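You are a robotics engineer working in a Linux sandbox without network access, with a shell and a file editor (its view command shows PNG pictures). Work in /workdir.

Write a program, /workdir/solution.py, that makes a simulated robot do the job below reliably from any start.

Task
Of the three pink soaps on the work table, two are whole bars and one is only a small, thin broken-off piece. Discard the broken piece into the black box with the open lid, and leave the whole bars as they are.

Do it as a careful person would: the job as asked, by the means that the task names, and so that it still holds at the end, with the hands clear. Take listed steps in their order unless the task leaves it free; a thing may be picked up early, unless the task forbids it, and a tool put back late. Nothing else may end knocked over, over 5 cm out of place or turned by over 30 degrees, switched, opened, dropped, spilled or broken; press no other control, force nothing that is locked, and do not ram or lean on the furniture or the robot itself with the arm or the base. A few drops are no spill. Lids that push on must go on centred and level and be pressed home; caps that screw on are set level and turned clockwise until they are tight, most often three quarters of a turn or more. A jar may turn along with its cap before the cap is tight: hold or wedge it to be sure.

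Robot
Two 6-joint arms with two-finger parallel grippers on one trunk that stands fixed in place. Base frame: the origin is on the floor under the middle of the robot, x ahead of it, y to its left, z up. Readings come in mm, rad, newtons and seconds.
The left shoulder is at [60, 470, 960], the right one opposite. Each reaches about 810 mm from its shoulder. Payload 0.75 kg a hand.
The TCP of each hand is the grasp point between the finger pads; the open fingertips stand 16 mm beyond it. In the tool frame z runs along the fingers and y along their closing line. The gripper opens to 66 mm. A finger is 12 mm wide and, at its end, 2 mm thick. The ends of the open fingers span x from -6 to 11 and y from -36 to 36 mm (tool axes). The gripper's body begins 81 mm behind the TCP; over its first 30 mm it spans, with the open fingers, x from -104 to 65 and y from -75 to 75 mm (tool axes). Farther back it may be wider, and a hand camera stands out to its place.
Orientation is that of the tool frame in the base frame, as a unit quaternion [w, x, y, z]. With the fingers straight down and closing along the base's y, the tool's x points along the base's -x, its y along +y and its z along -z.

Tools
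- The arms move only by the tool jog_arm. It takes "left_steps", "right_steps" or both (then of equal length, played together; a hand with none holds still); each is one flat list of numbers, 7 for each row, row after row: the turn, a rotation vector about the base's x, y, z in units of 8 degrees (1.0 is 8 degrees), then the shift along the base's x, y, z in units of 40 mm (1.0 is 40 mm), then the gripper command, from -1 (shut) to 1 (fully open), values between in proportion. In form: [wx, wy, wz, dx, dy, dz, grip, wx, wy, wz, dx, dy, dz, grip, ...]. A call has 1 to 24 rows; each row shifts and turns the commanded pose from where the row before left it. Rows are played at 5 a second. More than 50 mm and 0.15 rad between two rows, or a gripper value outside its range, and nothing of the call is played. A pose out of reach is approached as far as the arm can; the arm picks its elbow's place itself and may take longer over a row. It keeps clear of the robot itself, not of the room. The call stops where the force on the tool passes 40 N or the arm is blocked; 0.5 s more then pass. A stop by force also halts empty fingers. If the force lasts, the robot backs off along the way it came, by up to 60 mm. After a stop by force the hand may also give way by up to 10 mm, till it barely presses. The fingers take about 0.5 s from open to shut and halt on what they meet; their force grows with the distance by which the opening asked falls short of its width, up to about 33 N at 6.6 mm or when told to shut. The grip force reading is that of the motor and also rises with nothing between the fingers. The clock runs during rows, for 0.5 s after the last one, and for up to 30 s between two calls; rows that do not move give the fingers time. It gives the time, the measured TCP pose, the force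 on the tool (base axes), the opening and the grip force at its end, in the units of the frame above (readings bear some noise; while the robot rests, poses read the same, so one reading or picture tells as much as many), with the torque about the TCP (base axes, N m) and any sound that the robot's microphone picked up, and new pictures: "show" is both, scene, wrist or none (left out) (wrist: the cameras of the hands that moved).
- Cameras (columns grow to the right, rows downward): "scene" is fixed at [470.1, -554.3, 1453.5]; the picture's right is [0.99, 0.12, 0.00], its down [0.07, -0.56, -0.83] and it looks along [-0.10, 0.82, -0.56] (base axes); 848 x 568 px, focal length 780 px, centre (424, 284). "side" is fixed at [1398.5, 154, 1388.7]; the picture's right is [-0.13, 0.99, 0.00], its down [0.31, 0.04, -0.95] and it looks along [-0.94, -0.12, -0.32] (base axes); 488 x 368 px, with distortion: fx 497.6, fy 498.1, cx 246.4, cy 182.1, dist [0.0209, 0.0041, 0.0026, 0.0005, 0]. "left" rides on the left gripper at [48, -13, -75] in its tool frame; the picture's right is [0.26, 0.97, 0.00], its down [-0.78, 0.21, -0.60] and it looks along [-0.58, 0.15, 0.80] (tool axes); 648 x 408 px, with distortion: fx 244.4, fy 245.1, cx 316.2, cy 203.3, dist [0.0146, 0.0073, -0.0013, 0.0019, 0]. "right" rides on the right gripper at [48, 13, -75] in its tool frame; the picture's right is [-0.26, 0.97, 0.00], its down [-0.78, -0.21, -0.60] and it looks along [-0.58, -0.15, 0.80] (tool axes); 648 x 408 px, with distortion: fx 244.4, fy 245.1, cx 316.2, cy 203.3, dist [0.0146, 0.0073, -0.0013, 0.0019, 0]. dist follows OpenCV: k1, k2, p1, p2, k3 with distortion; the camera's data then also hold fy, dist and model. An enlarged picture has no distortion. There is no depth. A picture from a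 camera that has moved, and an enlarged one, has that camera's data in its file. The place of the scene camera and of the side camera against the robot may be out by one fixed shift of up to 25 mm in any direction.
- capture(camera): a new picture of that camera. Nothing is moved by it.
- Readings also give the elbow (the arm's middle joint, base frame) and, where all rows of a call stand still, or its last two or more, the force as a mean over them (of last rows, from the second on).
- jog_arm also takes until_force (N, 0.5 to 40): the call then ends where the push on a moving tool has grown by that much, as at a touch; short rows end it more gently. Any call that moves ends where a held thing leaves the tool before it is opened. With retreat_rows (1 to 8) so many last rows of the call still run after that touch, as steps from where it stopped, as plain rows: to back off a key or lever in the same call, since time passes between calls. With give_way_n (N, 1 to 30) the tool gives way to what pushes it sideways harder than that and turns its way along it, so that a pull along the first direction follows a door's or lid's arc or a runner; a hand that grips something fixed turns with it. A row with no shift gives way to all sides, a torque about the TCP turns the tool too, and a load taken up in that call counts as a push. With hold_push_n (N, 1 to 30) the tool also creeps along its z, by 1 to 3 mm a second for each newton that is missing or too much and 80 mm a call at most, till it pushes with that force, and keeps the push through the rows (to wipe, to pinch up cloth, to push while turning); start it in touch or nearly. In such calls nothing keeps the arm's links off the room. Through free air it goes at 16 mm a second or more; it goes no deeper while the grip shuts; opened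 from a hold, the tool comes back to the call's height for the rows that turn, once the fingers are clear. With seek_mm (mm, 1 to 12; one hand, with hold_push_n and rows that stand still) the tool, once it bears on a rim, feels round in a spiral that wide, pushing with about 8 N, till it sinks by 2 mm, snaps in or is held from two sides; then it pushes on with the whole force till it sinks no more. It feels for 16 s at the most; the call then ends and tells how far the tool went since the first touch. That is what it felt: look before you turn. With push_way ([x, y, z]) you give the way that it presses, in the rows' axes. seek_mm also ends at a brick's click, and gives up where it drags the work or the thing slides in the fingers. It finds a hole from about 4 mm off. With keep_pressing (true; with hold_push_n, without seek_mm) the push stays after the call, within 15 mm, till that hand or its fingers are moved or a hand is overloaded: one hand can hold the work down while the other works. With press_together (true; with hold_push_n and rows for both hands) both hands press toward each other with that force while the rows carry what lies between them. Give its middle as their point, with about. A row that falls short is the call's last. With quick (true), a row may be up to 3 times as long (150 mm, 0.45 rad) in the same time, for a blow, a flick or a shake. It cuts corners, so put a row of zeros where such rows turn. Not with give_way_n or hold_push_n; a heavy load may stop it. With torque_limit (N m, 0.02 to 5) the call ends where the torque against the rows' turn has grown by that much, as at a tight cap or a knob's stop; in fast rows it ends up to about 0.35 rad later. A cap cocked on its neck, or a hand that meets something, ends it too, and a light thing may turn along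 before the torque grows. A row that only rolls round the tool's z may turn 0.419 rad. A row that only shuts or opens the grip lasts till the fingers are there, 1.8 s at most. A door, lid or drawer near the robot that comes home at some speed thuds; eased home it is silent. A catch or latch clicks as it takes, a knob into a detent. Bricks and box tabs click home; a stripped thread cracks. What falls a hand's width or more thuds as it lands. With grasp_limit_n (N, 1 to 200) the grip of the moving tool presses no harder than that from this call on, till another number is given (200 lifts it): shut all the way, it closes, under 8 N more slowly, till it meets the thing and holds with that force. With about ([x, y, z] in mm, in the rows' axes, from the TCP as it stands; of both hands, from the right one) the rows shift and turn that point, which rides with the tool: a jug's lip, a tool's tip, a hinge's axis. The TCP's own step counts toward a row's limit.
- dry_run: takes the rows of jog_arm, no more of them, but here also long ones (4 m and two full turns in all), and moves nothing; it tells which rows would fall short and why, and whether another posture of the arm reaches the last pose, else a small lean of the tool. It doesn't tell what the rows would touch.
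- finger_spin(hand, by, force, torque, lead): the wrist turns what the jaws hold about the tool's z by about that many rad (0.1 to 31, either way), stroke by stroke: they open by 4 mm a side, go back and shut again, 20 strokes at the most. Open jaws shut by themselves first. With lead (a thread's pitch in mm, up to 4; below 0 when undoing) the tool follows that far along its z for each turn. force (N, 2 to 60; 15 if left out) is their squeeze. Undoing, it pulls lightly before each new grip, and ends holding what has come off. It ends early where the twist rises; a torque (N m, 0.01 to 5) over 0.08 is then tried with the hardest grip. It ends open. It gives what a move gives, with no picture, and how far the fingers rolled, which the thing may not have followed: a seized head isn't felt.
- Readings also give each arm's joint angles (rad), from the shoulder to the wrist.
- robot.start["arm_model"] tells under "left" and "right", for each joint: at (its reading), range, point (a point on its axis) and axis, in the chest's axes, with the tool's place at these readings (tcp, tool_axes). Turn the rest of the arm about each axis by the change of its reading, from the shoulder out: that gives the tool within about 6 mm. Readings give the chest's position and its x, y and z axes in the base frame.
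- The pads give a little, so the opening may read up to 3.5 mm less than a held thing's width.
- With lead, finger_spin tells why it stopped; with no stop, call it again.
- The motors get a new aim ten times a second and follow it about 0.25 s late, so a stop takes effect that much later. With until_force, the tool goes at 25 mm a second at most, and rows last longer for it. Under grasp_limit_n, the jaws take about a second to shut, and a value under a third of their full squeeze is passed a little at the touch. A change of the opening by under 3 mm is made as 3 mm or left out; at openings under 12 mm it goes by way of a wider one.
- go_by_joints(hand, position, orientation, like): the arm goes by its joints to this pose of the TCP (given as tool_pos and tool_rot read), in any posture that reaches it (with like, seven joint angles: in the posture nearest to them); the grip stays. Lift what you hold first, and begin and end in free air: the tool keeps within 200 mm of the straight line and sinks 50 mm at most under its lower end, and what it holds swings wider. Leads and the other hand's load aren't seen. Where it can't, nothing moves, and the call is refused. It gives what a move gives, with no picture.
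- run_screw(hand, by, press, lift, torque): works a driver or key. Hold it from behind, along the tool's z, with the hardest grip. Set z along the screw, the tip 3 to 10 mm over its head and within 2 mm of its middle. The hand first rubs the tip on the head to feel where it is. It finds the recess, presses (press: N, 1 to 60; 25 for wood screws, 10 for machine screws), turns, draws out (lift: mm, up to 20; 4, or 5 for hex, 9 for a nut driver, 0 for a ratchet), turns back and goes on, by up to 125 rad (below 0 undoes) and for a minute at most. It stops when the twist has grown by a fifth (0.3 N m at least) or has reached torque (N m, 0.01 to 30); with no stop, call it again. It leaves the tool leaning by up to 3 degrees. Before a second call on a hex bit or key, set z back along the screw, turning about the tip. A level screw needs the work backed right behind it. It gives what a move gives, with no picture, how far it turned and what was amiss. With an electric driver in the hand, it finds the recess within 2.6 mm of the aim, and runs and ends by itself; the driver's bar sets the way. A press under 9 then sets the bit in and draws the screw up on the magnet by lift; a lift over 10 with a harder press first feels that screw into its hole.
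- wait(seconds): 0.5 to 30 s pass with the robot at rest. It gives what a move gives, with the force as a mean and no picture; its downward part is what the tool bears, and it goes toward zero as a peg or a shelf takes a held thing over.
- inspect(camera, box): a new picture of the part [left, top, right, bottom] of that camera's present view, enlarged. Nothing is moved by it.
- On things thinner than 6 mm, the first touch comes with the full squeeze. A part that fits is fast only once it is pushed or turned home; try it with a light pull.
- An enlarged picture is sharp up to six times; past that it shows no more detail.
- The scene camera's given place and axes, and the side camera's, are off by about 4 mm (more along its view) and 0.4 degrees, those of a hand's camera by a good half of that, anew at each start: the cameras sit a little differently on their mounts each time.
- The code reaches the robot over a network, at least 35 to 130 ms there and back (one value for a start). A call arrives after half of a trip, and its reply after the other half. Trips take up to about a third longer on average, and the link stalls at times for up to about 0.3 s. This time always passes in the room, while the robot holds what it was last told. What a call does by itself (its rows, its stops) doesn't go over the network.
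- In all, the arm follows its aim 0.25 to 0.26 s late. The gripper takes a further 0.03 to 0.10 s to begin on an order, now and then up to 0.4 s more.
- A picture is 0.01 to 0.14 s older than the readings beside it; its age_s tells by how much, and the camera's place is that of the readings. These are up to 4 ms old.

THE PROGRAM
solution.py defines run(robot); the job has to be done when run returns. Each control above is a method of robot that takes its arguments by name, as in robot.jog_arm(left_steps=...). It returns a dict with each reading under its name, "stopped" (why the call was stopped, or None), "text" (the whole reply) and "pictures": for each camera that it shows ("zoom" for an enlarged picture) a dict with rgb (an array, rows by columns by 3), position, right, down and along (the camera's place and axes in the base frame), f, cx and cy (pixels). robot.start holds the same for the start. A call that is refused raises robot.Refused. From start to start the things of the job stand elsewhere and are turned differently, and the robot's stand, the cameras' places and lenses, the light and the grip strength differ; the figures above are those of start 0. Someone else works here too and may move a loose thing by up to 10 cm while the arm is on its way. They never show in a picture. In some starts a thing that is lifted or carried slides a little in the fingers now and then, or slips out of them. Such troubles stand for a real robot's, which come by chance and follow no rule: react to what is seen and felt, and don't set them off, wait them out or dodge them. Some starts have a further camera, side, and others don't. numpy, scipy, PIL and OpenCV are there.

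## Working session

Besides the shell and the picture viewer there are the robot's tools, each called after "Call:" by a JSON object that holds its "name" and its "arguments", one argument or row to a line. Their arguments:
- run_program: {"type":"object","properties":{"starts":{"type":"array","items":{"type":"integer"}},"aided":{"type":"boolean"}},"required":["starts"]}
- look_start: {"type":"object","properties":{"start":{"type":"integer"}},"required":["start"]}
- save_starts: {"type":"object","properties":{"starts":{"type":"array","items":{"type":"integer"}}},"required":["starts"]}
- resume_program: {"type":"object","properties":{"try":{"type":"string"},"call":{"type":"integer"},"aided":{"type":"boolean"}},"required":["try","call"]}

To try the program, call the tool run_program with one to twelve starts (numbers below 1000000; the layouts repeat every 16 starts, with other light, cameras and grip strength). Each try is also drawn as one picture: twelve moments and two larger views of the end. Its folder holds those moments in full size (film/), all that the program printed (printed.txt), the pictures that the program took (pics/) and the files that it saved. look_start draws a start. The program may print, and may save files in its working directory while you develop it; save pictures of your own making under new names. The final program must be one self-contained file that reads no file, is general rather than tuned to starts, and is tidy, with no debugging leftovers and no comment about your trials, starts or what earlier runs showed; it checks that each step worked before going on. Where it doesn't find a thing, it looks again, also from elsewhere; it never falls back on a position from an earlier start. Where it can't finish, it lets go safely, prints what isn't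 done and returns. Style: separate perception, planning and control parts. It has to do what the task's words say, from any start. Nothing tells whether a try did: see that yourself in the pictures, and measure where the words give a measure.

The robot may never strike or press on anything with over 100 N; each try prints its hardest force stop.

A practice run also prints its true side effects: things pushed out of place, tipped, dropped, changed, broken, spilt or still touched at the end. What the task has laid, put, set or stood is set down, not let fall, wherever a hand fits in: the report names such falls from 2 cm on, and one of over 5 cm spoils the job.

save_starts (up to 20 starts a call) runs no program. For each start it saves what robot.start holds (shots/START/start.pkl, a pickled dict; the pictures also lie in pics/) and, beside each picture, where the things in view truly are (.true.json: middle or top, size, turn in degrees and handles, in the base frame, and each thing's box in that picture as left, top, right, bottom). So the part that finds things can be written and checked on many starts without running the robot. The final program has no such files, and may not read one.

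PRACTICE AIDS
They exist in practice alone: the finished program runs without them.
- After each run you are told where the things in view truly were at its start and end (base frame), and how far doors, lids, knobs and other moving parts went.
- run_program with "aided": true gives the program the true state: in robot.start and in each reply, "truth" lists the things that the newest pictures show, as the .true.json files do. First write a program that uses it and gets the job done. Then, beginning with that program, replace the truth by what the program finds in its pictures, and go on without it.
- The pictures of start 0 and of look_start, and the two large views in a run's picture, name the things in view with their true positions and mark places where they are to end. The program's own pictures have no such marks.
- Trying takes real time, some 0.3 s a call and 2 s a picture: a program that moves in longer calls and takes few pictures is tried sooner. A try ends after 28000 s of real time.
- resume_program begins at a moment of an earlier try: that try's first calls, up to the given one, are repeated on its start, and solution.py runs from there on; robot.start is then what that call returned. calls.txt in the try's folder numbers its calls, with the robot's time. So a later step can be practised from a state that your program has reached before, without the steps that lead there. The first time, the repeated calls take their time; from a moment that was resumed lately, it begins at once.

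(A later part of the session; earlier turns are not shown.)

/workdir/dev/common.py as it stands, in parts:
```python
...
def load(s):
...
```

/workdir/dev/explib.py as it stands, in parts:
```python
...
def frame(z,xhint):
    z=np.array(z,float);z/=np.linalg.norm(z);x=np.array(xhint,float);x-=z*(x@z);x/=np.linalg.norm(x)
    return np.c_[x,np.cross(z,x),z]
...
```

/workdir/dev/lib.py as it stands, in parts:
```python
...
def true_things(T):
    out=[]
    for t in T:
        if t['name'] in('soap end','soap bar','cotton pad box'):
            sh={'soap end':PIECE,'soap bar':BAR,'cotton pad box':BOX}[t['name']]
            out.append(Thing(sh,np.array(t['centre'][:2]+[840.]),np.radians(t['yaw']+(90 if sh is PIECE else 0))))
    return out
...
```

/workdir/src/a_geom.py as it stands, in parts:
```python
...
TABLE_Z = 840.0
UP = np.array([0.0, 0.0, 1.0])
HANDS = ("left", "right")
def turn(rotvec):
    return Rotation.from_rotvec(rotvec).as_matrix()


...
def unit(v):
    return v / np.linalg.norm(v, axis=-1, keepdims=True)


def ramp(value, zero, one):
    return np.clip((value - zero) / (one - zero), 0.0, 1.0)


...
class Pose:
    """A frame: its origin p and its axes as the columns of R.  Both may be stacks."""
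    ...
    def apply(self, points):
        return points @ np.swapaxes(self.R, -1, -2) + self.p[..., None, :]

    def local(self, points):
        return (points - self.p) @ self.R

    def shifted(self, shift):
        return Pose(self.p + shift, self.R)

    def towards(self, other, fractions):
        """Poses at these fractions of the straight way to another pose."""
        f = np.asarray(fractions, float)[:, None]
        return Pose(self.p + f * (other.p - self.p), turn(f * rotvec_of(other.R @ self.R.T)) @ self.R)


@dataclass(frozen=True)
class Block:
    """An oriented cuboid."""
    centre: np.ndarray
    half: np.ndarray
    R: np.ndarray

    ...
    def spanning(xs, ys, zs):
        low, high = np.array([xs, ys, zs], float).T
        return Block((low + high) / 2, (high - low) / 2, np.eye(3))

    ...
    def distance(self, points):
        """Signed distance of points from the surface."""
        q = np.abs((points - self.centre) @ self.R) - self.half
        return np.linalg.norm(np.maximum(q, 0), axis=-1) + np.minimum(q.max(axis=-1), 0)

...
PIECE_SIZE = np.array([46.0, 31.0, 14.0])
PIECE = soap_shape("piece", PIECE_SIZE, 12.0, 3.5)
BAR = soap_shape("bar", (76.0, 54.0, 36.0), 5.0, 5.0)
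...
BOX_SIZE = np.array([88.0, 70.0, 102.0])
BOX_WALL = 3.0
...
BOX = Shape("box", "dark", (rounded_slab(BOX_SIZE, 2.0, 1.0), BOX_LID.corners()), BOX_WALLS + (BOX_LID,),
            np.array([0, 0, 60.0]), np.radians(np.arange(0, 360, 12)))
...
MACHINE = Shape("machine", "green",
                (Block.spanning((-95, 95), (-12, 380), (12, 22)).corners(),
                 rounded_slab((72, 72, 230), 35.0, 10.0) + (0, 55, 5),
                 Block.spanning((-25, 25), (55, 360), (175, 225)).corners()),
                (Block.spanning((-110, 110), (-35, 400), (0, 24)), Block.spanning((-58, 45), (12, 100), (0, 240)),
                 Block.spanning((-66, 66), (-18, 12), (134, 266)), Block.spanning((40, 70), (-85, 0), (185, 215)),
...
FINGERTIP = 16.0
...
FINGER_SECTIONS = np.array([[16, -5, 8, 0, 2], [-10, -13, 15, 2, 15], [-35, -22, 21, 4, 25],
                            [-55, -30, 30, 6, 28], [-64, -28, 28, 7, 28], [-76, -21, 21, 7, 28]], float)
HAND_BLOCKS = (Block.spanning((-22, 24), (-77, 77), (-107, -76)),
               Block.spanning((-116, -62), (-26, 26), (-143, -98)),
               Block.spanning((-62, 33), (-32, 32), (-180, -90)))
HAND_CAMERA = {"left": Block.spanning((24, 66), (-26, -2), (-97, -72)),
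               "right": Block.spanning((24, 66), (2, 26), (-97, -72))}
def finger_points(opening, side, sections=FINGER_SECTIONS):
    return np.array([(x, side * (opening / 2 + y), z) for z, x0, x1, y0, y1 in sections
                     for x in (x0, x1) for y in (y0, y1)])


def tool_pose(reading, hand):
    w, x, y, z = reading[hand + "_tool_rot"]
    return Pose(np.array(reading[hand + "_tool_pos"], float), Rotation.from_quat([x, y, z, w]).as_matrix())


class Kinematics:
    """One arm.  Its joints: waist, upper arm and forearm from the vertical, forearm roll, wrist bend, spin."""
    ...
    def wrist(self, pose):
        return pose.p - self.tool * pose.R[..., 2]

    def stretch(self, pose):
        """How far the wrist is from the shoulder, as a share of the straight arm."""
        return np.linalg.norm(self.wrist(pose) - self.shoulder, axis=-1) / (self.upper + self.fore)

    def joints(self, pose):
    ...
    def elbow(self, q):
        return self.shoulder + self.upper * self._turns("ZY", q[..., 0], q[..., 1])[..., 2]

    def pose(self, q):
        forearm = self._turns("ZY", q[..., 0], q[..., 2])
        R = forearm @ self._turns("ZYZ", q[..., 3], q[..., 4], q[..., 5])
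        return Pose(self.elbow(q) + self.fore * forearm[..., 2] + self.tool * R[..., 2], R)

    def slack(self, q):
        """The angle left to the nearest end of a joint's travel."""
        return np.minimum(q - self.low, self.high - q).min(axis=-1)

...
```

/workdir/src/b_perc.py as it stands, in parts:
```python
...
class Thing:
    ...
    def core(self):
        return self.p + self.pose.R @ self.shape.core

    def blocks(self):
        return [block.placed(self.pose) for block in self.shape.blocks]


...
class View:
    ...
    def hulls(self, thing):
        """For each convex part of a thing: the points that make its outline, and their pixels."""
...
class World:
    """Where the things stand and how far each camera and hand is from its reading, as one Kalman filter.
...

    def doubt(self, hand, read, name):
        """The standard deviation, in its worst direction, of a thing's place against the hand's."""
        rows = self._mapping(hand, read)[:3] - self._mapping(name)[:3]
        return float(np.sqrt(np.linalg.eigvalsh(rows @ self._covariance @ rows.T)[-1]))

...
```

View /workdir/start0/pics/000_scene.png

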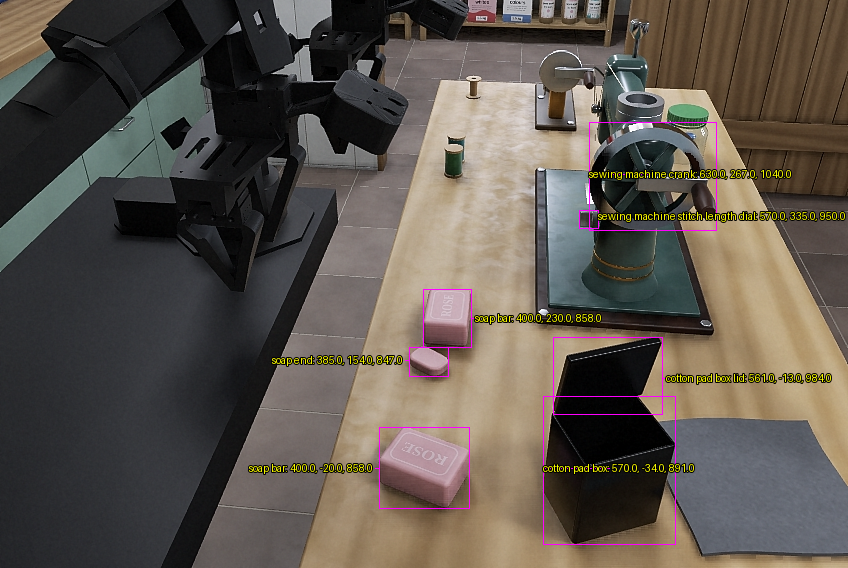

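View /workdir/dev/m_scene_1.png

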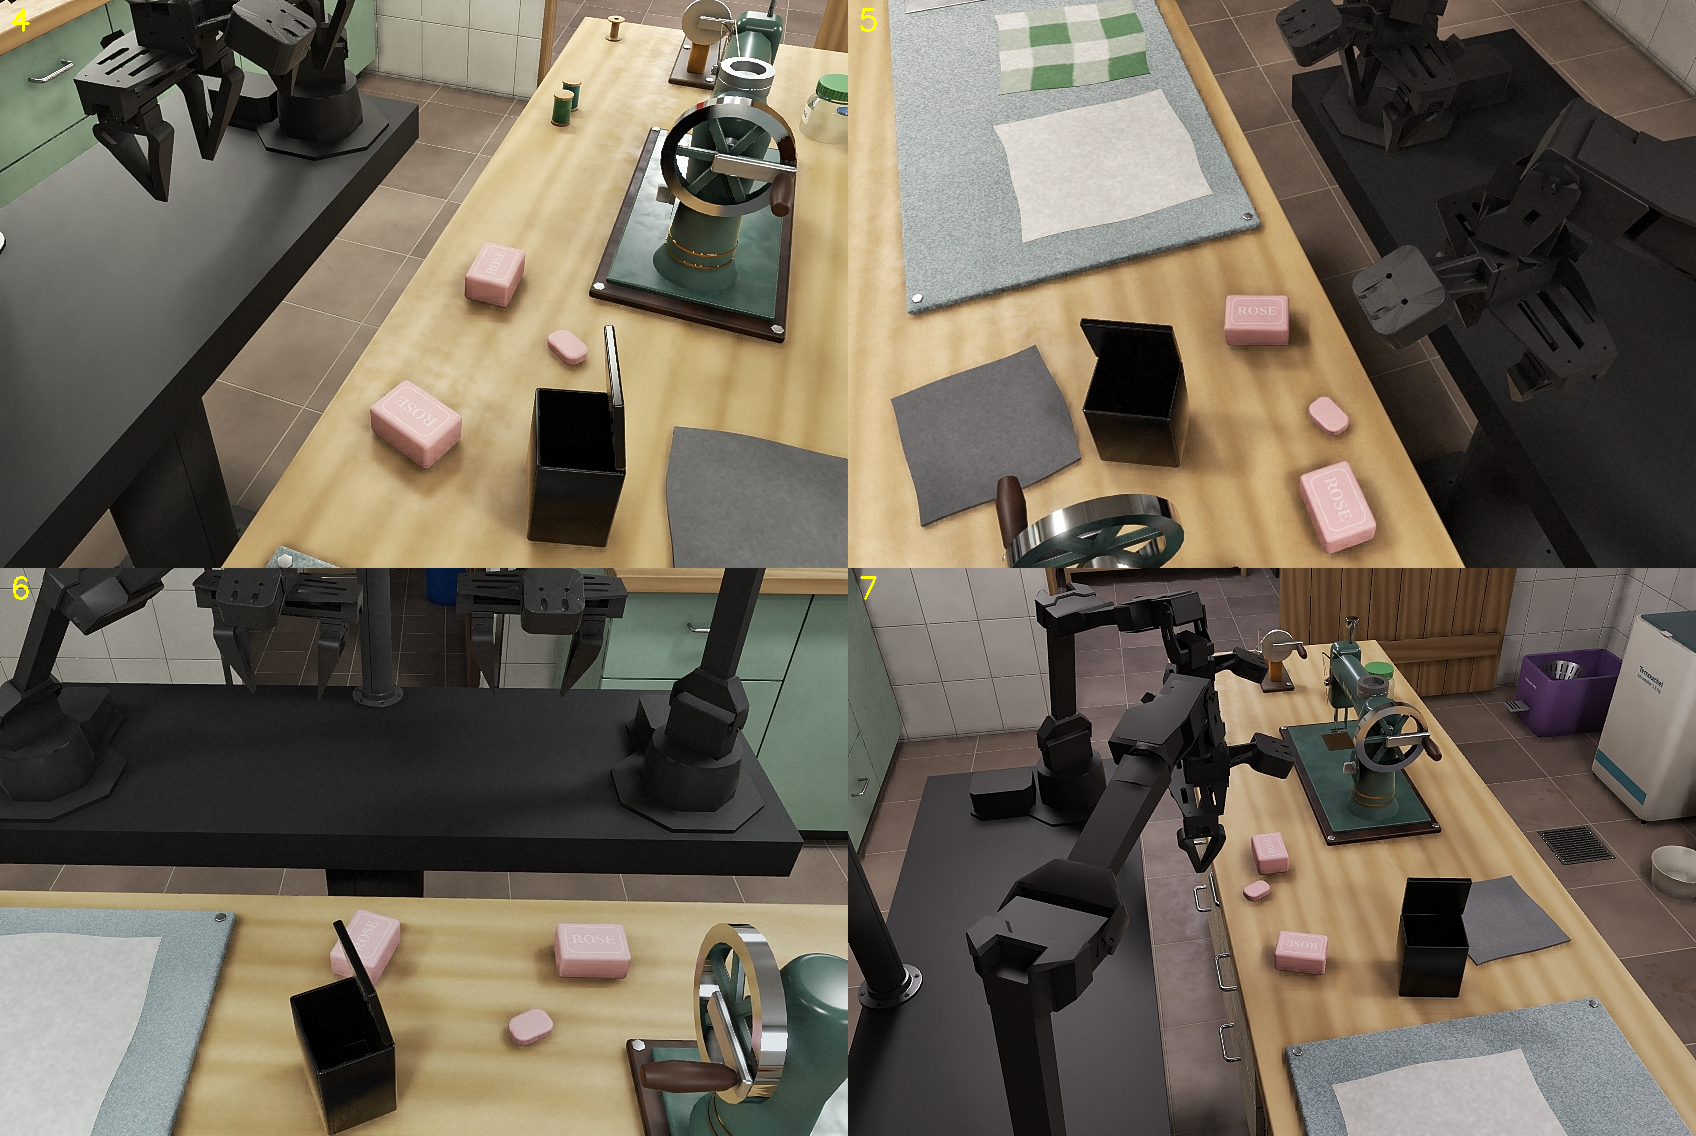

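```bash
cd /workdir && cat > dev/lay.py <<'E'
exec(open('/workdir/dev/lib.py').read())
for s in range(16):
    d,T=load(s)
    print(s,list(d['pictures']),' | '.join('%s %s %s'%(t['name'][-8:],np.round(t.get('pivot',t['centre'])[:2]).astype(int),t.get('yaw','')) for t in T if 'lid' not in t['name'] and 'dial' not in t['name']), np.round(d['pictures']['scene']['position']).astype(int))
d,T=load(0)
print(d['arm_model']['left'])
E
python dev/lay.py
```

```text
0 ['scene', 'right', 'left', 'side'] soap end [385 154] -123.0 |  pad box [570 -34] 24.0 | soap bar [400 230] 90.0 | soap bar [400 -20] 160.0 | ne crank [620 280]  [ 470 -554 1454]
1 ['scene', 'right', 'left', 'side'] soap end [504   0] 19.0 |  pad box [523 -99] 23.0 | soap bar [400 -70] 160.0 | soap bar [400 180] 90.0 | ne crank [620 230]  | n napkin [ 519 -429]  [ 936  -27 1479]
2 ['scene', 'right', 'left', 'side'] soap end [438  92] 127.0 |  pad box [571 100] -118.0 | soap bar [450 180] 90.0 | soap bar [450 -70] 160.0 | ne crank [670 230]  [ 748  533 1443]
3 ['scene', 'right', 'left', 'side'] soap end [408 116] 47.0 |  pad box [618 159] 15.0 | soap bar [450 230] 90.0 | soap bar [450 -20] 160.0 | ne crank [670 280]  | n napkin [ 569 -379]  [ 836 -575 1628]
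4 ['scene', 'right', 'left', 'side'] soap end [559 101] 55.0 |  pad box [605 -91] -74.0 | soap bar [450 -70] 160.0 | soap bar [450 180] 90.0 | ne crank [670 230]  [ 645 -544 1460]
5 ['scene', 'right', 'left', 'side'] soap end [366  25] 21.0 |  pad box [562 -22] 155.0 | soap bar [400 130] 90.0 | soap bar [ 400 -120] 160.0 | ne crank [620 180]  [ 564  423 1620]
6 ['scene', 'right', 'left', 'side'] soap end [496 205] -152.0 |  pad box [563  25] 25.0 | soap bar [400  30] 160.0 | soap bar [400 280] 90.0 | ne crank [620 330]  [ 956  103 1498]
7 ['scene', 'right', 'left', 'side'] soap end [362  97] -62.0 |  pad box [ 573 -144] -13.0 | soap bar [400 180] 90.0 | soap bar [400 -70] 160.0 | ne crank [620 230]  [ 201 -888 1723]
8 ['scene', 'right', 'left', 'side'] soap end [410 110] -2.0 |  pad box [586  51] -42.0 | soap bar [450 230] 90.0 | soap bar [450 -20] 160.0 | ne crank [670 280]  [ 867 -195 1522]
9 ['scene', 'right', 'left', 'side'] soap end [364  78] -151.0 |  pad box [567   0] -134.0 | soap bar [400 -70] 160.0 | soap bar [400 180] 90.0 | ne crank [620 230]  [ 866  354 1442]
10 ['scene', 'right', 'left', 'side'] soap end [368  43] -125.0 |  pad box [528 -94] 125.0 | soap bar [400 -70] 160.0 | soap bar [400 180] 90.0 | ne crank [620 230]  | n napkin [ 519 -429]  [ 743 -263 1604]
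11 ['scene', 'right', 'left', 'side'] soap end [485  11] -97.0 |  pad box [ 561 -155] -56.0 | soap bar [ 400 -120] 160.0 | soap bar [400 130] 90.0 | ne crank [620 180]  [ 683 -405 1605]
12 ['scene', 'right', 'left', 'side'] soap end [470  61] -19.0 |  pad box [599   0] 35.0 | soap bar [450 180] 90.0 | soap bar [450 -70] 160.0 | ne crank [670 230]  [1310  136 1615]
13 ['scene', 'right', 'left', 'side'] soap end [424  28] -154.0 |  pad box [525  34] 112.0 | soap bar [400 -70] 160.0 | soap bar [400 180] 90.0 | ne crank [620 230]  [ 702 -170 1620]
14 ['scene', 'right', 'left', 'side'] soap end [452  84] 79.0 |  pad box [535 -97] -103.0 | soap bar [400 -70] 160.0 | soap bar [400 180] 90.0 | ne crank [620 230]  [ 681  306 1597]
15 ['scene', 'right', 'left', 'side'] soap end [531  64] -172.0 |  pad box [549 -84] 40.0 | soap bar [400 -70] 160.0 | soap bar [400 180] 90.0 | ne crank [620 230]  [1105  337 1744]
{'at': [0.86848, 0.11065, 0.0, 1.20375, -0.0007, 1.84028, 0.86638], 'range': [[-3.05433, 3.05433], [-1.81514, 1.22173], [0.0, 0.0], [0.03491, 3.10669], [-3.05433, 3.05433], [-1.8326, 2.19911], [-3.05433, 3.05433]], 'point': [[60.0, 470.0, -48.0], [60.0, 470.0, 0.0], [60.0, 470.0, 0.0], [119.6, 399.5, 291.6], [244.6, 251.9, 342.3], [307.1, 178.0, 367.7], [306.3, 179.1, 263.0]], 'axis': [[0.0, 0.0, -1.0], [0.7633, 0.646, 0.0], [0.0, 0.0, 0.0], [0.7633, 0.646, 0.0], [-0.6249, 0.7383, -0.2537], [0.7632, 0.6462, 0.0006], [0.0079, -0.0103, 0.9999]], 'slides': [False, False, False, False, False, False, False], 'tcp': [305.6, 180.1, 168.0], 'tool_axes': [[-1.0, 0.001, 0.0072], [0.0011, 0.9999, 0.0103], [-0.0071, 0.0103, -0.9999]]}
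```

```bash
cd /workdir && cat > dev/k1.py <<'E'
exec(open('/workdir/dev/lib.py').read())
np.set_printoptions(precision=3)
st,LOG=pickle.load(open('/workdir/runs/004_start0/log.pkl','rb'))
for h in HANDS:
    K=Kinematics(st,h); print(K.low,K.high)
for tag,h,r in LOG[::3]:
    K=Kinematics(st,h); P=tool_pose(r,h); q=K.joints(P); F=K.pose(q)
    print(tag,h,q,np.array(r[h+'_joint angles'])[[0,1,3,4,5,6]],np.abs(F.p-P.p).max().round(3),np.abs(F.R-P.R).max().round(4),K.stretch(P).round(3),K.elbow(q).round(0),r[h+'_elbow'])
print(LOG[0][2].keys()); print(LOG[0][2]['text'])
E
python dev/k1.py; cat runs/004_start0/printed.txt | head -40; ls runs/004_start0
```

```text
[-3.054 -1.619  0.    -3.054  0.15  -3.054] [3.054 1.418 3.142 3.054 2.199 3.054]
[-3.054 -1.619  0.    -3.054  0.15  -3.054] [3.054 1.418 3.142 3.054 2.199 3.054]
go left [-0.828 -0.357  1.148  0.043  1.821 -0.292] [ 0.829 -0.553  1.702 -0.042  1.822  0.291] 0.0 0.0 0.73 [ -12.  549. 1247.] [-12.0, 549.1, 1247.2]
cal left [-0.927  0.067  1.616  0.224  1.051 -0.462] [ 0.927 -0.131  1.745 -0.223  1.052  0.461] 0.0 0.0 0.715 [  72.  454. 1265.] [71.9, 454.1, 1264.9]
cal left [-0.917  0.072  1.614  0.213  1.058 -0.45 ] [ 0.916 -0.124  1.738 -0.211  1.058  0.449] 0.0 0.0 0.717 [  73.  453. 1265.] [73.1, 453.1, 1265.1]
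cal left [-0.732  0.424  1.462  0.002  1.514 -0.031] [ 0.733  0.229  1.234 -0.003  1.513  0.031] 0.0 0.0 0.868 [ 154.  386. 1239.] [154.1, 385.8, 1239.0]
cal left [-0.832  0.052  1.644  0.148  0.72  -0.205] [ 0.831 -0.145  1.787 -0.145  0.721  0.202] 0.0 0.0 0.699 [  71.  458. 1265.] [71.0, 458.1, 1264.9]
cal left [-0.694  0.296  1.531 -0.233  1.26   0.54 ] [ 0.693  0.099  1.431  0.232  1.26  -0.541] 0.0 0.0 0.815 [ 129.  413. 1253.] [127.9, 412.8, 1252.8]
go left [-0.834 -0.355  1.148  0.056  1.826 -0.3  ] [ 0.833 -0.55   1.698 -0.054  1.827  0.298] 0.0 0.0 0.731 [ -11.  549. 1247.] [-11.2, 548.0, 1246.9]
cal right [ 1.086  0.415  1.527 -0.273  1.172 -0.09 ] [ 1.086  0.22   1.309 -0.274  1.171 -0.091] 0.0 0.0 0.849 [ 117. -361. 1240.] [117.0, -361.0, 1240.0]
cal right [ 0.908  0.891  1.126 -0.037  1.833  0.198] [ 0.908  0.696  0.428 -0.037  1.836  0.197] 0.0 0.0 0.993 [ 206. -283. 1152.] [206.9, -282.0, 1152.1]
cal right [ 0.915  0.953  1.039 -0.042  1.901  0.2  ] [ 0.915  0.754  0.29  -0.04   1.897  0.201] 0.0 0.0 0.999 [ 212. -272. 1137.] [212.0, -273.2, 1138.0]
cal right [ 1.001  0.589  1.446 -0.231  0.998  0.358] [ 1.     0.393  1.052 -0.23   1.     0.356] 0.0 0.0 0.91 [ 152. -327. 1214.] [152.1, -327.2, 1214.1]
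cal right [ 0.905  0.957  1.021  0.07   1.993 -0.535] [ 0.904  0.768  0.248  0.07   2.    -0.536] 0.0 0.0 0.999 [ 214. -273. 1136.] [215.0, -273.1, 1135.1]
dict_keys(['stopped', 'text', 'time_s', 'left_tool_pos', 'left_tool_rot', 'left_force', 'left_ft_torque', 'left_gripper_width', 'left_grip_force', 'left_joint angles', 'left_elbow', 'right_tool_pos', 'right_tool_rot', 'right_force', 'right_ft_torque', 'right_gripper_width', 'right_grip_force', 'right_joint angles', 'right_elbow', "left joints allow a turn about the tool's z of", 'chest position', 'chest axes', 'truth', 'pictures'])
time_s: 2.0
left_tool_pos: [201.9, 327.6, 1173.2]
left_tool_rot: [0.084, 0.257, 0.962, -0.029]
left_force: [3.9, -6.4, 6.5]
left_ft_torque: [-0.29, -0.29, 0.05]
left_gripper_width: 66.1
left_grip_force: 0.2
left_joint angles: [0.829, -0.553, 0.0, 1.702, -0.042, 1.822, 0.291]
left_elbow: [-12.0, 549.1, 1247.2]
right_tool_pos: [281.6, -73.3, 1127.2]
right_tool_rot: [-0.002, 0.0, 1.0, -0.006]
right_force: [7.0, 9.7, 8.3]
right_ft_torque: [-0.31, 0.24, 0.05]
right_gripper_width: 66.1
right_grip_force: 0.1
right_joint angles: [1.063, 0.445, 0.0, 0.707, -0.002, 2.002, 1.059]
right_elbow: [149.0, -309.9, 1204.8]
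left joints allow a turn about the tool's z of: [3.316, -2.618]
chest position: [-0.0, 0.1, 960.0]
chest axes: [[1.0, 0.0, 0.0], [0.0, 1.0, 0.0], [0.0, 0.0, 1.0]]
go 2.0 left [ 201.9  327.6 1173.2] err [ 1.9 -2.4  3.2] [-0.7  0.2  0. ] [3.9, -6.4, 6.5] 66.1 None
go 4.4 right [ 200.8 -328.8 1175.8] err [0.8 1.2 5.8] [0.7 0.5 0.2] [3.8, 6.5, 8.6] 66.1 None
cal 6.3 left [ 306.3  200.4 1123.7] err [-3.7  5.4  3.7] [ 0.1 -0.  -0.2] [0.5, 0.2, 5.9] 66.1 None
cal 7.5 left [ 337.6  164.  1078.2] err [-2.4 -1.  -1.8] [ 0.1  0.2 -0.3] [-2.0, 0.2, 4.6] 66.1 None
cal 9.5 left [ 340.6  164.4 1077.6] err [ 0.6 -0.6 -2.4] [-0.3  0.2  0.3] [-3.9, 3.1, -0.4] 66.1 None
cal 12.5 left [ 340.9  166.5 1077.8] err [ 0.9  1.5 -2.2] [ 0.8 -0.   0.2] [-6.0, 9.0, -7.2] 66.1 None
cal 14.5 left [ 340.   165.1 1078. ] err [ 0.   0.1 -2. ] [ 0.2  0.7 -0.2] [-5.9, 6.4, -5.4] 66.1 None
cal 15.9 left [ 399.   163.6 1084. ] err [-1.  -1.4  4. ] [-0.7 -0.2  0.4] [-13.8, 12.1, -11.3] 66.1 None
cal 17.2 left [ 399.3  165.  1004.4] err [-0.7  0.   4.4] [-0.3 -0.  -0.1] [3.0, -2.9, 7.9] 66.1 None
cal 18.6 left [ 400.2  165.  1074.3] err [ 0.2  0.  -5.7] [ 0.2  0.5 -0.2] [-14.2, 11.9, -10.4] 66.1 None
cal 19.6 left [ 402.1  136.8 1079.6] err [ 2.1  1.8 -0.4] [ 0.2 -0.1 -0. ] [-13.3, 14.5, -9.8] 66.1 None
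cal 20.6 left [ 403.3  159.4 1069. ] err [  3.3  -5.6 -11. ] [1.1 0.7 0. ] [16.1, -15.4, 9.3] 66.1 None
cal 22.4 left [ 380.8  146.6 1102.5] err [0.8 1.6 2.5] [ 0.  -0.2  0.1] [11.0, -10.3, 7.3] 66.1 None
cal 23.6 left [ 414.4  108.2 1095.1] err [-5.6  3.2  5.1] [-1.  -0.9  0.1] [-10.9, 10.9, -8.0] 66.1 None
cal 25.4 left [ 440.4  123.6 1091.5] err [ 0.4 -1.4  1.5] [ 0.3  0.1 -0.8] [-13.4, 16.0, -11.2] 66.1 None
cal 27.8 left [ 383.6  144.  1082.2] err [ 3.6 -1.  -7.8] [0.5 1.7 0.8] [3.5, -4.7, -2.3] 66.1 None
cal 29.5 left [ 376.8  169.  1090.3] err [-3.2  4.  10.3] [-1.5  0.  -0.3] [-13.1, 13.0, -12.7] 66.1 None
cal 32.9 left [ 380.6  163.4 1079.9] err [ 0.6 -1.6 -0.1] [ 1.   0.1 -0.6] [-13.8, 12.7, -9.8] 66.1 None
go 35.3 left [ 202.8  328.7 1173.4] err [ 2.8 -1.3  3.4] [-0.1 -0.1  0.4] [6.7, -5.7, 9.3] 66.1 None
cal 37.9 right [ 308.   -78.9 1117.8] err [-2.  -3.9 -2.2] [-0.6  0.3 -0. ] [-5.9, -13.0, -5.4] 66.1 None
cal 39.1 right [ 338.6  -44.4 1079.7] err [-1.4  0.6 -0.3] [-0.1 -0.  -0. ] [-8.1, -13.6, -5.6] 66.1 None
cal 41.0 right [ 340.9  -43.5 1079.2] err [ 0.9  1.5 -0.8] [0.5 0.8 0.4] [-8.5, -14.4, -8.1] 66.1 None
cal 44.0 right [ 340.6  -45.9 1079.9] err [ 0.6 -0.9 -0.1] [-1.3 -0.3 -0.3] [-7.6, -16.6, -8.5] 66.1 None
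cal 46.0 right [ 340.1  -42.1 1078.5] err [ 0.1  2.9 -1.5] [ 0.2  0.5 -0. ] [-0.8, 0.0, 0.8] 66.1 None
cal 47.4 right [ 401.1  -45.  1085.2] err [1.1 0.  5.2] [ 0.5 -0.4 -0.1] [0.2, 1.1, 3.5] 66.1 None
cal 48.8 right [399.3 -48.  978.3] err [ -0.7  -3.  -21.7] [-2.   1.9  0. ] [18.3, 21.5, 4.1] 66.1 None
cal 50.2 right [ 400.1  -44.3 1102.1] err [ 0.1  0.7 22.1] [ 2.1 -1.7 -0.3] [-6.5, -8.3, -3.5] 66.1 None
cal 51.1 right [ 400.   -40.5 1093.6] err [  0.  -25.5  13.6] [ 1.3 -1.1 -0. ] [-8.2, -12.5, -6.8] 66.1 None
cal 52.0 right [ 399.7  -40.9 1056.1] err [ -0.3   4.1 -23.9] [-2.5  1.8 -0.1] [2.4, 4.1, -3.8] 66.1 None
cal 54.0 right [ 382.6  -24.7 1108.5] err [2.6 0.3 8.5] [ 0.6 -0.7  0.5] [10.1, 16.4, 5.5] 66.1 None
cal 55.3 right [ 413.7   10.4 1103.2] err [-6.3 -4.6 13.2] [ 1.6 -1.2  0.1] [-12.4, -17.1, -9.8] 66.1 None
cal 56.9 right [4.3480e+02 6.0000e-01 1.0944e+03] err [-5.2  5.6  4.4] [ 1.9 -4.   8.1] [-4.6, -7.1, -1.7] 66.1 None
cal 59.1 right [ 384.4  -21.9 1074.1] err [  4.4   3.1 -15.9] [-0.6  1.6 -0.5] [14.2, 18.6, 7.1] 66.1 None
cal 60.7 right [ 378.   -44.5 1095.2] err [-2.   0.5 15.2] [ 8.  -1.2 -5.6] [-6.0, -7.2, -2.5] 66.1 None
cal 62.1 right [ 380.   -41.8 1074.9] err [ 0.   3.2 -5.1] [ 3.1 -4.  60.2] [7.2, 8.4, 0.0] 66.1 None
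go 65.2 right [ 199.2 -330.4 1186.3] err [-0.8 -0.4 16.3] [ 0.4 -1.4  0.1] [4.8, 6.7, 8.8] 66.1 None
calls.txt
film
film.png
log.pkl
pics
printed.txt
solution.py
```

```bash
cd /workdir && python - <<'E'
p='src/b_perc.py'
s=open(p).read()
s=s.replace('''    def doubt(self, hand, read, name):''','''    def joint_errors(self, hand):
        """A hand's error as a shift of the whole arm and an angle for each joint."""
        state = self._state[self._slots[hand]]
        return state[:3] - self._first[hand] @ state[6:], state[6:]

    def doubt(self, hand, read, name):''')
open(p,'w').write(s)
p='src/a_geom.py'
s=open(p).read()
s=s.replace('''    def shifted(self, shift):
        return Pose(self.p + shift, self.R)
''','''    def shifted(self, shift):
        return Pose(self.p + shift, self.R)

    def backed(self, distance):
        """The pose drawn back along its own z."""
        return self.shifted(-distance * self.R[..., 2])

    def then(self, inner):
        """A pose that is given in this frame, in the outer frame."""
        return Pose(self.p + self.R @ inner.p, self.R @ inner.R)

    def relative(self, other):
        """Another pose in this frame."""
        return Pose(self.local(other.p), self.R.T @ other.R)
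''')
open(p,'w').write(s)
E
cat > src/c_plan.py <<'E'

# ======================================================================================
# Planning
# ======================================================================================

IMPOSSIBLE = 100.0      # the cost from which a plan is not used
TIP_HEIGHT = 1.5        # of the fingertips over the table in a grasp
STANDOFF = 70.0         # from where a grasp or a release is approached
RELEASE_GAP = 14.0      # by how much the fingers open to let go
STAND = Block.spanning((-250, 190), (-620, 620), (700, 920))


def leaning(azimuth, tilt, roll):
    """Orientations with the fingers tilted from straight down toward the azimuth, then rolled."""
    return Rotation.from_euler("ZYZ", np.stack([azimuth, np.pi - tilt, roll], axis=-1)).as_matrix()


def skin(block, spacing=20.0):
    """Points all over a block's surface."""
    axes = [np.linspace(-1, 1, int(np.ceil(2 * half / spacing)) + 1) for half in block.half]
    grid = np.array(list(itertools.product(*axes)))
    return block.centre + (grid[np.abs(grid).max(axis=1) == 1] * block.half) @ block.R.T


@dataclass(frozen=True)
class Gripper:
    """A hand with its fingers so far open, and the pose in the tool frame of the piece that it holds."""
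    hand: str
    opening: float
    load: Pose = None

    def spheres(self):
        """Centres in the tool frame and radii of spheres that stand for the hand and its load."""
        levels = np.linspace(FINGERTIP, FINGER_SECTIONS[-1, 0], 14)
        sections = np.array([np.interp(-levels, -FINGER_SECTIONS[:, 0], column) for column in FINGER_SECTIONS.T]).T
        fingers = np.vstack([finger_points(self.opening, side, sections) for side in (-1, 1)])
        fingers = np.vstack([fingers, (fingers + np.roll(fingers.reshape(-1, 4, 3), 2, axis=1).reshape(-1, 3)) / 2])
        fingers = np.unique(fingers, axis=0)
        body = np.vstack([skin(block) for block in HAND_BLOCKS + (HAND_CAMERA[self.hand],)])
        load = self.load.apply(PIECE.hulls[0][::2]) if self.load else np.zeros((0, 3))
        return (np.vstack([fingers, body, load]),
                np.r_[3 * ramp(fingers[:, 2], 0, -40), np.full(len(body), 10.0), np.zeros(len(load))])


def minimise(cost, low, high, count=1500):
    """The best parameters between two bounds and their cost, by random search that narrows down."""
    rng = np.random.default_rng(0)
    low, high = np.array(low, float), np.array(high, float)
    tries = np.vstack([(low + high) / 2, rng.uniform(low, high, (count, len(low)))])
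    costs = cost(tries)
    for scale in (0.12, 0.06, 0.03, 0.015):
        keep = np.argsort(costs)[:6]
        near = tries[rng.choice(keep, count // 6)] + scale * (high - low) * rng.standard_normal((count // 6, len(low)))
        near = np.clip(near, low, high)
        tries, costs = np.vstack([tries[keep], near]), np.r_[costs[keep], cost(near)]
    return tries[costs.argmin()], float(costs.min())


def shortfall(value, enough, least):
    """A cost that is 0 while there is enough, 1 at the least that will do, and impossible beyond."""
    share = np.maximum((value - enough) / (least - enough), 0)
    return np.where(share > 1, IMPOSSIBLE + share, share ** 2)


class Planner:
    """Chooses poses of the hands, as they truly are to stand, within reach and clear of everything."""

    def __init__(self, world):
        self.world = world

    def strain(self, hand, poses):
        """The cost of being near the end of the arm's reach or of a joint's travel."""
        arm, (shift, angles) = self.world.arms[hand], self.world.joint_errors(hand)
        poses = poses.shifted(-shift)
        return 2 * shortfall(arm.stretch(poses), 0.88, 0.975) + shortfall(arm.slack(arm.joints(poses) - angles), 0.35, 0.06)

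    def clearance(self, gripper, poses, ignore=(), floor=True):
        """The least distance of the hand and the forearm from the things, for a stack of poses."""
        arm, (centres, radii) = self.world.arms[gripper.hand], gripper.spheres()
        wrists, elbows = arm.wrist(poses), arm.elbow(arm.joints(poses))
        forearm = wrists[:, None] + np.linspace(0, 1, 8)[:, None] * (elbows - wrists)[:, None]
        points, radii = np.concatenate([poses.apply(centres), forearm], axis=1), np.r_[radii, np.full(8, 42.0)]
        gaps = np.minimum(points[..., 2] - TABLE_Z - radii + np.where((radii < 5) & (not floor), 30, 0), 60)
        obstacles = [(STAND, 0)] + [(block, 8 * (thing.shape is MACHINE)) for name, thing in self.world.things.items()
                                    if name not in ignore for block in thing.blocks()]
        for block, margin in obstacles:
            corners = block.corners()
            near = ((points > corners.min(axis=0) - 70) & (points < corners.max(axis=0) + 70)).all(axis=-1)
            gaps[near] = np.minimum(gaps[near], block.distance(points[near]) - radii[near.nonzero()[1]] - margin)
        return gaps.min(axis=1)

    def approach_cost(self, gripper, poses, enough, least, floor=True):
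        """The cost of reach and clearance at these poses and on the straight way in to them."""
        costs = self.strain(gripper.hand, poses) + 0.3 * self.strain(gripper.hand, poses.backed(STANDOFF))
        for back in (0, 0.15, 0.35, 0.65, 1):
            live = costs < IMPOSSIBLE
            if live.any():
                gaps = self.clearance(gripper, poses[live].backed(back * STANDOFF), ("piece",), floor)
                costs[live] += (1 if back else 3) * shortfall(gaps, enough + 8 * back, least)
            costs[~live] += IMPOSSIBLE
        return costs

    def grasp(self, hand):
        """The best grasp of the piece: its cost, the gripper as it comes in, and the tool's pose."""
        piece, plans = self.world.things["piece"], []
        for quarter in range(4):
            width = PIECE_SIZE[1 - quarter % 2]
            for room, price in ((20, 0.0), (12, 0.8)):
                gripper = Gripper(hand, width + room)

                def poses(x):
                    tilt, skew, lean, along = x.T
                    R = leaning(piece.yaw + quarter * np.pi / 2 + skew, tilt, 0 * tilt)
                    level = unit(np.cross(R[..., 1], UP))
                    R = turn(lean[:, None] * level) @ R
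                    found = Pose(piece.core + along[:, None] * level - 1.5 * R[..., 0], R)
                    tips = np.vstack([finger_points(width, side, FINGER_SECTIONS[:2]) for side in (-1, 1)])
                    low = found.apply(tips)[..., 2].min(axis=1)
                    return found.backed(((piece.p[2] + TIP_HEIGHT - low) / -R[:, 2, 2])[:, None])

                def cost(x):
                    return (((x / (0.7, 0.17, 0.1, 6)) ** 2).sum(axis=1)
                            + self.approach_cost(gripper, poses(x), 12, 1, floor=False))

                x, value = minimise(cost, (-0.6, -0.2, -0.14, -6), (0.9, 0.2, 0.14, 6), 150)
                plans.append((value + price + 0.7 * (quarter % 2), gripper, poses(x[None])[0]))
                if value < 0.8:
                    break
        return min(plans, key=lambda plan: plan[0])

    def release_cost(self, gripper, poses):
        """The cost of letting the piece go at these poses, the box's place being what it is."""
        box = self.world.things["box"]
        centres = box.pose.local(poses.apply(gripper.load.apply(PIECE.core[None]))[:, 0])
        outline = box.pose.local(poses.apply(gripper.load.apply(PIECE.hulls[0])))
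        room = (BOX_SIZE[:2] / 2 - BOX_WALL - np.abs(outline[..., :2])).min(axis=(1, 2))
        costs = (2 * shortfall(room, 14, 1) + shortfall(np.abs(poses.R[:, 2, 1]), 0.1, 0.5)
                 + np.maximum(centres[:, 2] - BOX_SIZE[2] + 10, 0) / 25)
        live = costs < IMPOSSIBLE
        costs[~live] += 10 * IMPOSSIBLE
        costs[live] += self.approach_cost(replace(gripper, opening=gripper.opening + RELEASE_GAP), poses[live], 14, 4)
        return costs

    def release(self, gripper):
        """The best pose from which to let the piece into the box, and its cost."""
        box, centre = self.world.things["box"], gripper.load.apply(PIECE.core[None])[0]
        outward = box.p - self.world.arms[gripper.hand].shoulder

        def poses(x):
            R = leaning(np.arctan2(outward[1], outward[0]) + x[:, 0], x[:, 1], x[:, 2])
            return Pose(box.pose.apply(x[:, 3:]) - R @ centre, R)

        x, value = minimise(lambda x: self.release_cost(gripper, poses(x)) + 0.1 * x[:, 2] ** 2,
                            (-1.3, 0, -2.0, -10, -10, BOX_SIZE[2] - 10), (1.3, 1.55, 2.0, 10, 4, BOX_SIZE[2] + 70), 4000)
        return value, poses(x[None])[0]

    def route(self, gripper, start, goal):
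        """A smooth way between two poses as they are read, and whether it keeps clear."""
        arm, (shift, angles) = self.world.arms[gripper.hand], self.world.joint_errors(gripper.hand)
        first, last = arm.joints(start), arm.joints(goal)
        ignore = ("piece",) if gripper.load else ()

        def ways(bulges, t, errors=0):
            line = arm.pose(first + t[:, None] * (last - first) + errors)
            bows = 4 * (t * (1 - t))[:, None] * (np.outer(1 - t, [1, 1, 1]) * bulges[:, None, :3]
                                                 + t[:, None] * bulges[:, None, 3:])
            return Pose((line.p + bows).reshape(-1, 3), np.tile(line.R, (len(bulges), 1, 1)))

        def survey(bulges, count):
            true = ways(bulges, np.linspace(0, 1, count), angles).shifted(shift)
            return (self.clearance(gripper, true, ignore).reshape(-1, count),
                    arm.stretch(true.shifted(-shift)).reshape(-1, count))

        def cost(bulges):
            gaps, stretch = survey(bulges, 14)
            return ((np.maximum(30 - gaps, 0) / 10) ** 3).mean(axis=1) + (bulges ** 2).sum(axis=1) / 100 ** 2 \
                + 20 * (ramp(stretch, 0.96, 1.0) ** 2).sum(axis=1)

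        bulge = np.zeros(6)
        if cost(bulge[None])[0] > 0.15:
            bulge = minimise(cost, (-130, -130, -40) * 2, (130, 130, 180) * 2, 120)[0]
        gaps, stretch = (values[0] for values in survey(bulge[None], 50))
        clear = gaps.min() > min(gaps[0] - 1, gaps[-1] - 1, 8) and stretch.max() < max(0.985, stretch[0] + 0.003)
        return ways(bulge[None], np.linspace(0, 1, 200)), clear
E
cat > dev/p1.py <<'E'
exec(open('/workdir/dev/lib.py').read())
import time
np.set_printoptions(precision=2)
def true_world(d,T):
    w=World(d); tr=true_things(T); bars=[t for t in tr if t.shape is BAR]
    w.things={'bar 1':bars[0],'bar 2':bars[1],'box':[t for t in tr if t.shape is BOX][0],'piece':[t for t in tr if t.shape is PIECE][0],
      'machine':Thing(MACHINE,np.array([t for t in T if 'crank' in t['name']][0]['pivot'][:2]+[840.]),0.)}
    return w
if __name__=='__main__':
  for s in map(int,sys.argv[1:]):
    d,T=load(s); w=true_world(d,T); P=Planner(w)
    for h in HANDS:
        t0=time.time(); c,g,pose=P.grasp(h); t1=time.time()
        K=w.arms[h]
        line='%d %-5s grasp %.1f op %d tilt %.0f str %.3f clr %.0f'%(s,h,c,g.opening,np.degrees(np.arccos(-pose.R[2,2])),K.stretch(pose),P.clearance(g,pose[None],('piece',),False)[0])
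        held=Gripper(h,31. if g.opening<55 else 46.,pose.relative(w.things['piece'].pose))
        c2,rp=P.release(held); t2=time.time()
        cen=w.things['box'].pose.local(rp.then(held.load).apply(PIECE.core[None])[0])
        line+=' | rel %.1f tilt %.0f slope %.0f str %.3f clr %.0f at %s q %s (%.1f %.1f s)'%(c2,np.degrees(np.arccos(-rp.R[2,2])),np.degrees(np.arcsin(rp.R[2,1])),K.stretch(rp),P.clearance(replace(held,opening=held.opening+14),rp[None],('piece',))[0],cen.round(0),K.joints(rp)[3:].round(1),t1-t0,t2-t1)
        print(line)
E
python dev/p1.py $(seq 0 15)
```

```text
0 left  grasp 0.7 op 66 tilt 6 str 0.772 clr 12 | rel 601.1 tilt 73 slope 2 str 0.857 clr -6 at [ 3.  1. 92.] q [-2.5  0.2  2.6] (1.1 0.6 s)
0 right grasp 2.3 op 66 tilt 44 str 0.919 clr 14 | rel 3.3 tilt 58 slope -11 str 0.913 clr 9 at [ -1.  -7. 120.] q [ 1.   0.9 -1.6] (0.4 2.4 s)
1 left  grasp 0.9 op 51 tilt 33 str 0.897 clr 28 | rel 601.5 tilt 72 slope 2 str 0.881 clr -6 at [-7. -2. 92.] q [-2.1  0.2  2.2] (0.7 0.5 s)
1 right grasp 7.2 op 66 tilt 44 str 0.910 clr 4 | rel 1.2 tilt 45 slope -10 str 0.893 clr 13 at [  6.  -6. 116.] q [ 0.8  1.2 -1.7] (0.4 3.4 s)
2 left  grasp 0.2 op 51 tilt 15 str 0.884 clr 11 | rel 1.5 tilt 66 slope 4 str 0.762 clr 13 at [  4.  -7. 128.] q [ 1.6  0.5 -1.8] (1.1 3.5 s)
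2 right grasp 1.2 op 51 tilt 42 str 0.903 clr 18 | rel 5.3 tilt 81 slope -17 str 0.943 clr 7 at [ -4. -10. 129.] q [-1.8  0.4  1.5] (0.6 1.9 s)
3 left  grasp 0.0 op 51 tilt 2 str 0.824 clr 27 | rel 601.2 tilt 66 slope -4 str 0.740 clr -10 at [-3.  0. 92.] q [-2.8  0.2  2.8] (1.0 0.8 s)
3 right grasp 1.9 op 66 tilt 41 str 0.907 clr 16 | rel 769.2 tilt 50 slope -4 str 1.128 clr -5 at [-10.  -0. 127.] q [ 0.1  0.9 -0.2] (0.6 0.0 s)
4 left  grasp 0.4 op 51 tilt 24 str 0.892 clr 12 | rel 4.6 tilt 89 slope 14 str 0.940 clr 9 at [ -9. -10. 137.] q [ 2.2  0.5 -2. ] (0.5 2.4 s)
4 right grasp 7.4 op 66 tilt 49 str 0.974 clr 7 | rel 1.1 tilt 49 slope -1 str 0.886 clr 12 at [  3.  -4. 113.] q [-0.7  0.8  1.1] (0.2 3.1 s)
5 left  grasp 0.0 op 51 tilt 6 str 0.874 clr 28 | rel 109.1 tilt 59 slope 25 str 0.910 clr 4 at [ -8.  -7. 128.] q [-0.8  0.5  1.4] (0.8 1.2 s)
5 right grasp 0.4 op 51 tilt 21 str 0.892 clr 21 | rel 601.2 tilt 68 slope 2 str 0.798 clr -7 at [-7. -0. 92.] q [ 2.4  0.2 -2.5] (0.7 0.7 s)
6 left  grasp 0.0 op 51 tilt 1 str 0.848 clr 30 | rel 601.2 tilt 69 slope -4 str 0.794 clr -5 at [ 6.  1. 92.] q [-2.7  0.2  2.7] (0.9 0.7 s)
6 right grasp 872.5 op 66 tilt 20 str 1.217 clr 16 | rel 3.7 tilt 82 slope -2 str 0.913 clr 10 at [ -9. -10. 129.] q [ 1.7  1.  -2. ] (0.0 2.3 s)
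7 left  grasp 0.0 op 51 tilt 0 str 0.809 clr 12 | rel 603.6 tilt 84 slope 6 str 0.967 clr -4 at [-10.   0. 114.] q [ 2.2  0.2 -2.1] (0.9 0.2 s)
7 right grasp 1.0 op 51 tilt 35 str 0.901 clr 28 | rel 2.4 tilt 33 slope -2 str 0.884 clr 9 at [  2.   0. 103.] q [ 0.4  0.9 -0.8] (1.0 2.8 s)
8 left  grasp 0.0 op 51 tilt 2 str 0.838 clr 31 | rel 3.4 tilt 86 slope 8 str 0.917 clr 9 at [-10. -10. 134.] q [ 1.6  1.2 -1.8] (0.9 2.7 s)
8 right grasp 1.7 op 51 tilt 41 str 0.919 clr 11 | rel 4.4 tilt 89 slope -20 str 0.906 clr 9 at [ -3. -10. 135.] q [ 2.   0.7 -2.5] (0.7 2.7 s)
9 left  grasp 0.0 op 51 tilt 2 str 0.824 clr 24 | rel 1.9 tilt 82 slope 6 str 0.791 clr 13 at [  7.  -8. 135.] q [ 2.7  0.5 -2.7] (0.9 3.1 s)
9 right grasp 1.4 op 66 tilt 30 str 0.896 clr 31 | rel 5.0 tilt 69 slope 14 str 0.937 clr 8 at [  9.  -9. 126.] q [-1.3  1.   1.9] (0.9 1.8 s)
10 left  grasp 0.0 op 51 tilt 4 str 0.862 clr 31 | rel 601.1 tilt 75 slope -1 str 0.881 clr -7 at [-3. -3. 92.] q [-2.7  0.2  2.7] (0.9 0.6 s)
10 right grasp 1.0 op 66 tilt 18 str 0.892 clr 20 | rel 601.2 tilt 50 slope 8 str 0.742 clr -7 at [-3.  2. 92.] q [-0.3  0.2  0.5] (1.1 0.9 s)
11 left  grasp 0.8 op 51 tilt 32 str 0.903 clr 21 | rel 602.4 tilt 83 slope -4 str 0.959 clr -5 at [-10.   0.  92.] q [-2.5  0.2  2.4] (1.1 0.3 s)
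11 right grasp 1.9 op 51 tilt 43 str 0.923 clr 14 | rel 1.6 tilt 27 slope 9 str 0.881 clr 10 at [ -5.   1. 100.] q [ 0.2  1.  -0.2] (1.2 3.1 s)
12 left  grasp 0.6 op 51 tilt 24 str 0.899 clr 17 | rel 601.1 tilt 72 slope -1 str 0.855 clr -6 at [-8. -5. 92.] q [-2.5  0.2  2.5] (0.8 0.6 s)
12 right grasp 2.9 op 51 tilt 28 str 0.953 clr 8 | rel 4.0 tilt 84 slope 18 str 0.913 clr 9 at [ -3. -10. 134.] q [ 1.8  0.9 -1.7] (0.4 2.6 s)
13 left  grasp 1.2 op 51 tilt 34 str 0.756 clr 10 | rel 601.2 tilt 66 slope 6 str 0.738 clr -2 at [-3.  0. 92.] q [ 2.8  0.2 -2.7] (1.3 0.7 s)
13 right grasp 1.9 op 66 tilt 19 str 0.927 clr 10 | rel 601.2 tilt 68 slope -7 str 0.813 clr -6 at [ 3.  2. 92.] q [-2.3  0.2  2.3] (0.8 0.6 s)
14 left  grasp 0.1 op 51 tilt 9 str 0.879 clr 13 | rel 2.0 tilt 89 slope 7 str 0.886 clr 13 at [-10.  -9. 138.] q [ 2.2  0.7 -2.2] (0.8 2.9 s)
14 right grasp 2.7 op 66 tilt 36 str 0.933 clr 14 | rel 1.0 tilt 35 slope 9 str 0.889 clr 13 at [ -6.  -5. 114.] q [-0.5  1.   1.2] (0.6 3.3 s)
15 left  grasp 1.2 op 51 tilt 26 str 0.907 clr 21 | rel 601.2 tilt 75 slope -3 str 0.883 clr -6 at [-3. -2. 92.] q [-2.7  0.2  2.6] (1.4 0.6 s)
15 right grasp 5.0 op 66 tilt 46 str 0.963 clr 12 | rel 3.0 tilt 36 slope -28 str 0.908 clr 11 at [ -5.  -3. 127.] q [ 0.5  1.  -1.8] (0.3 2.5 s)
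```

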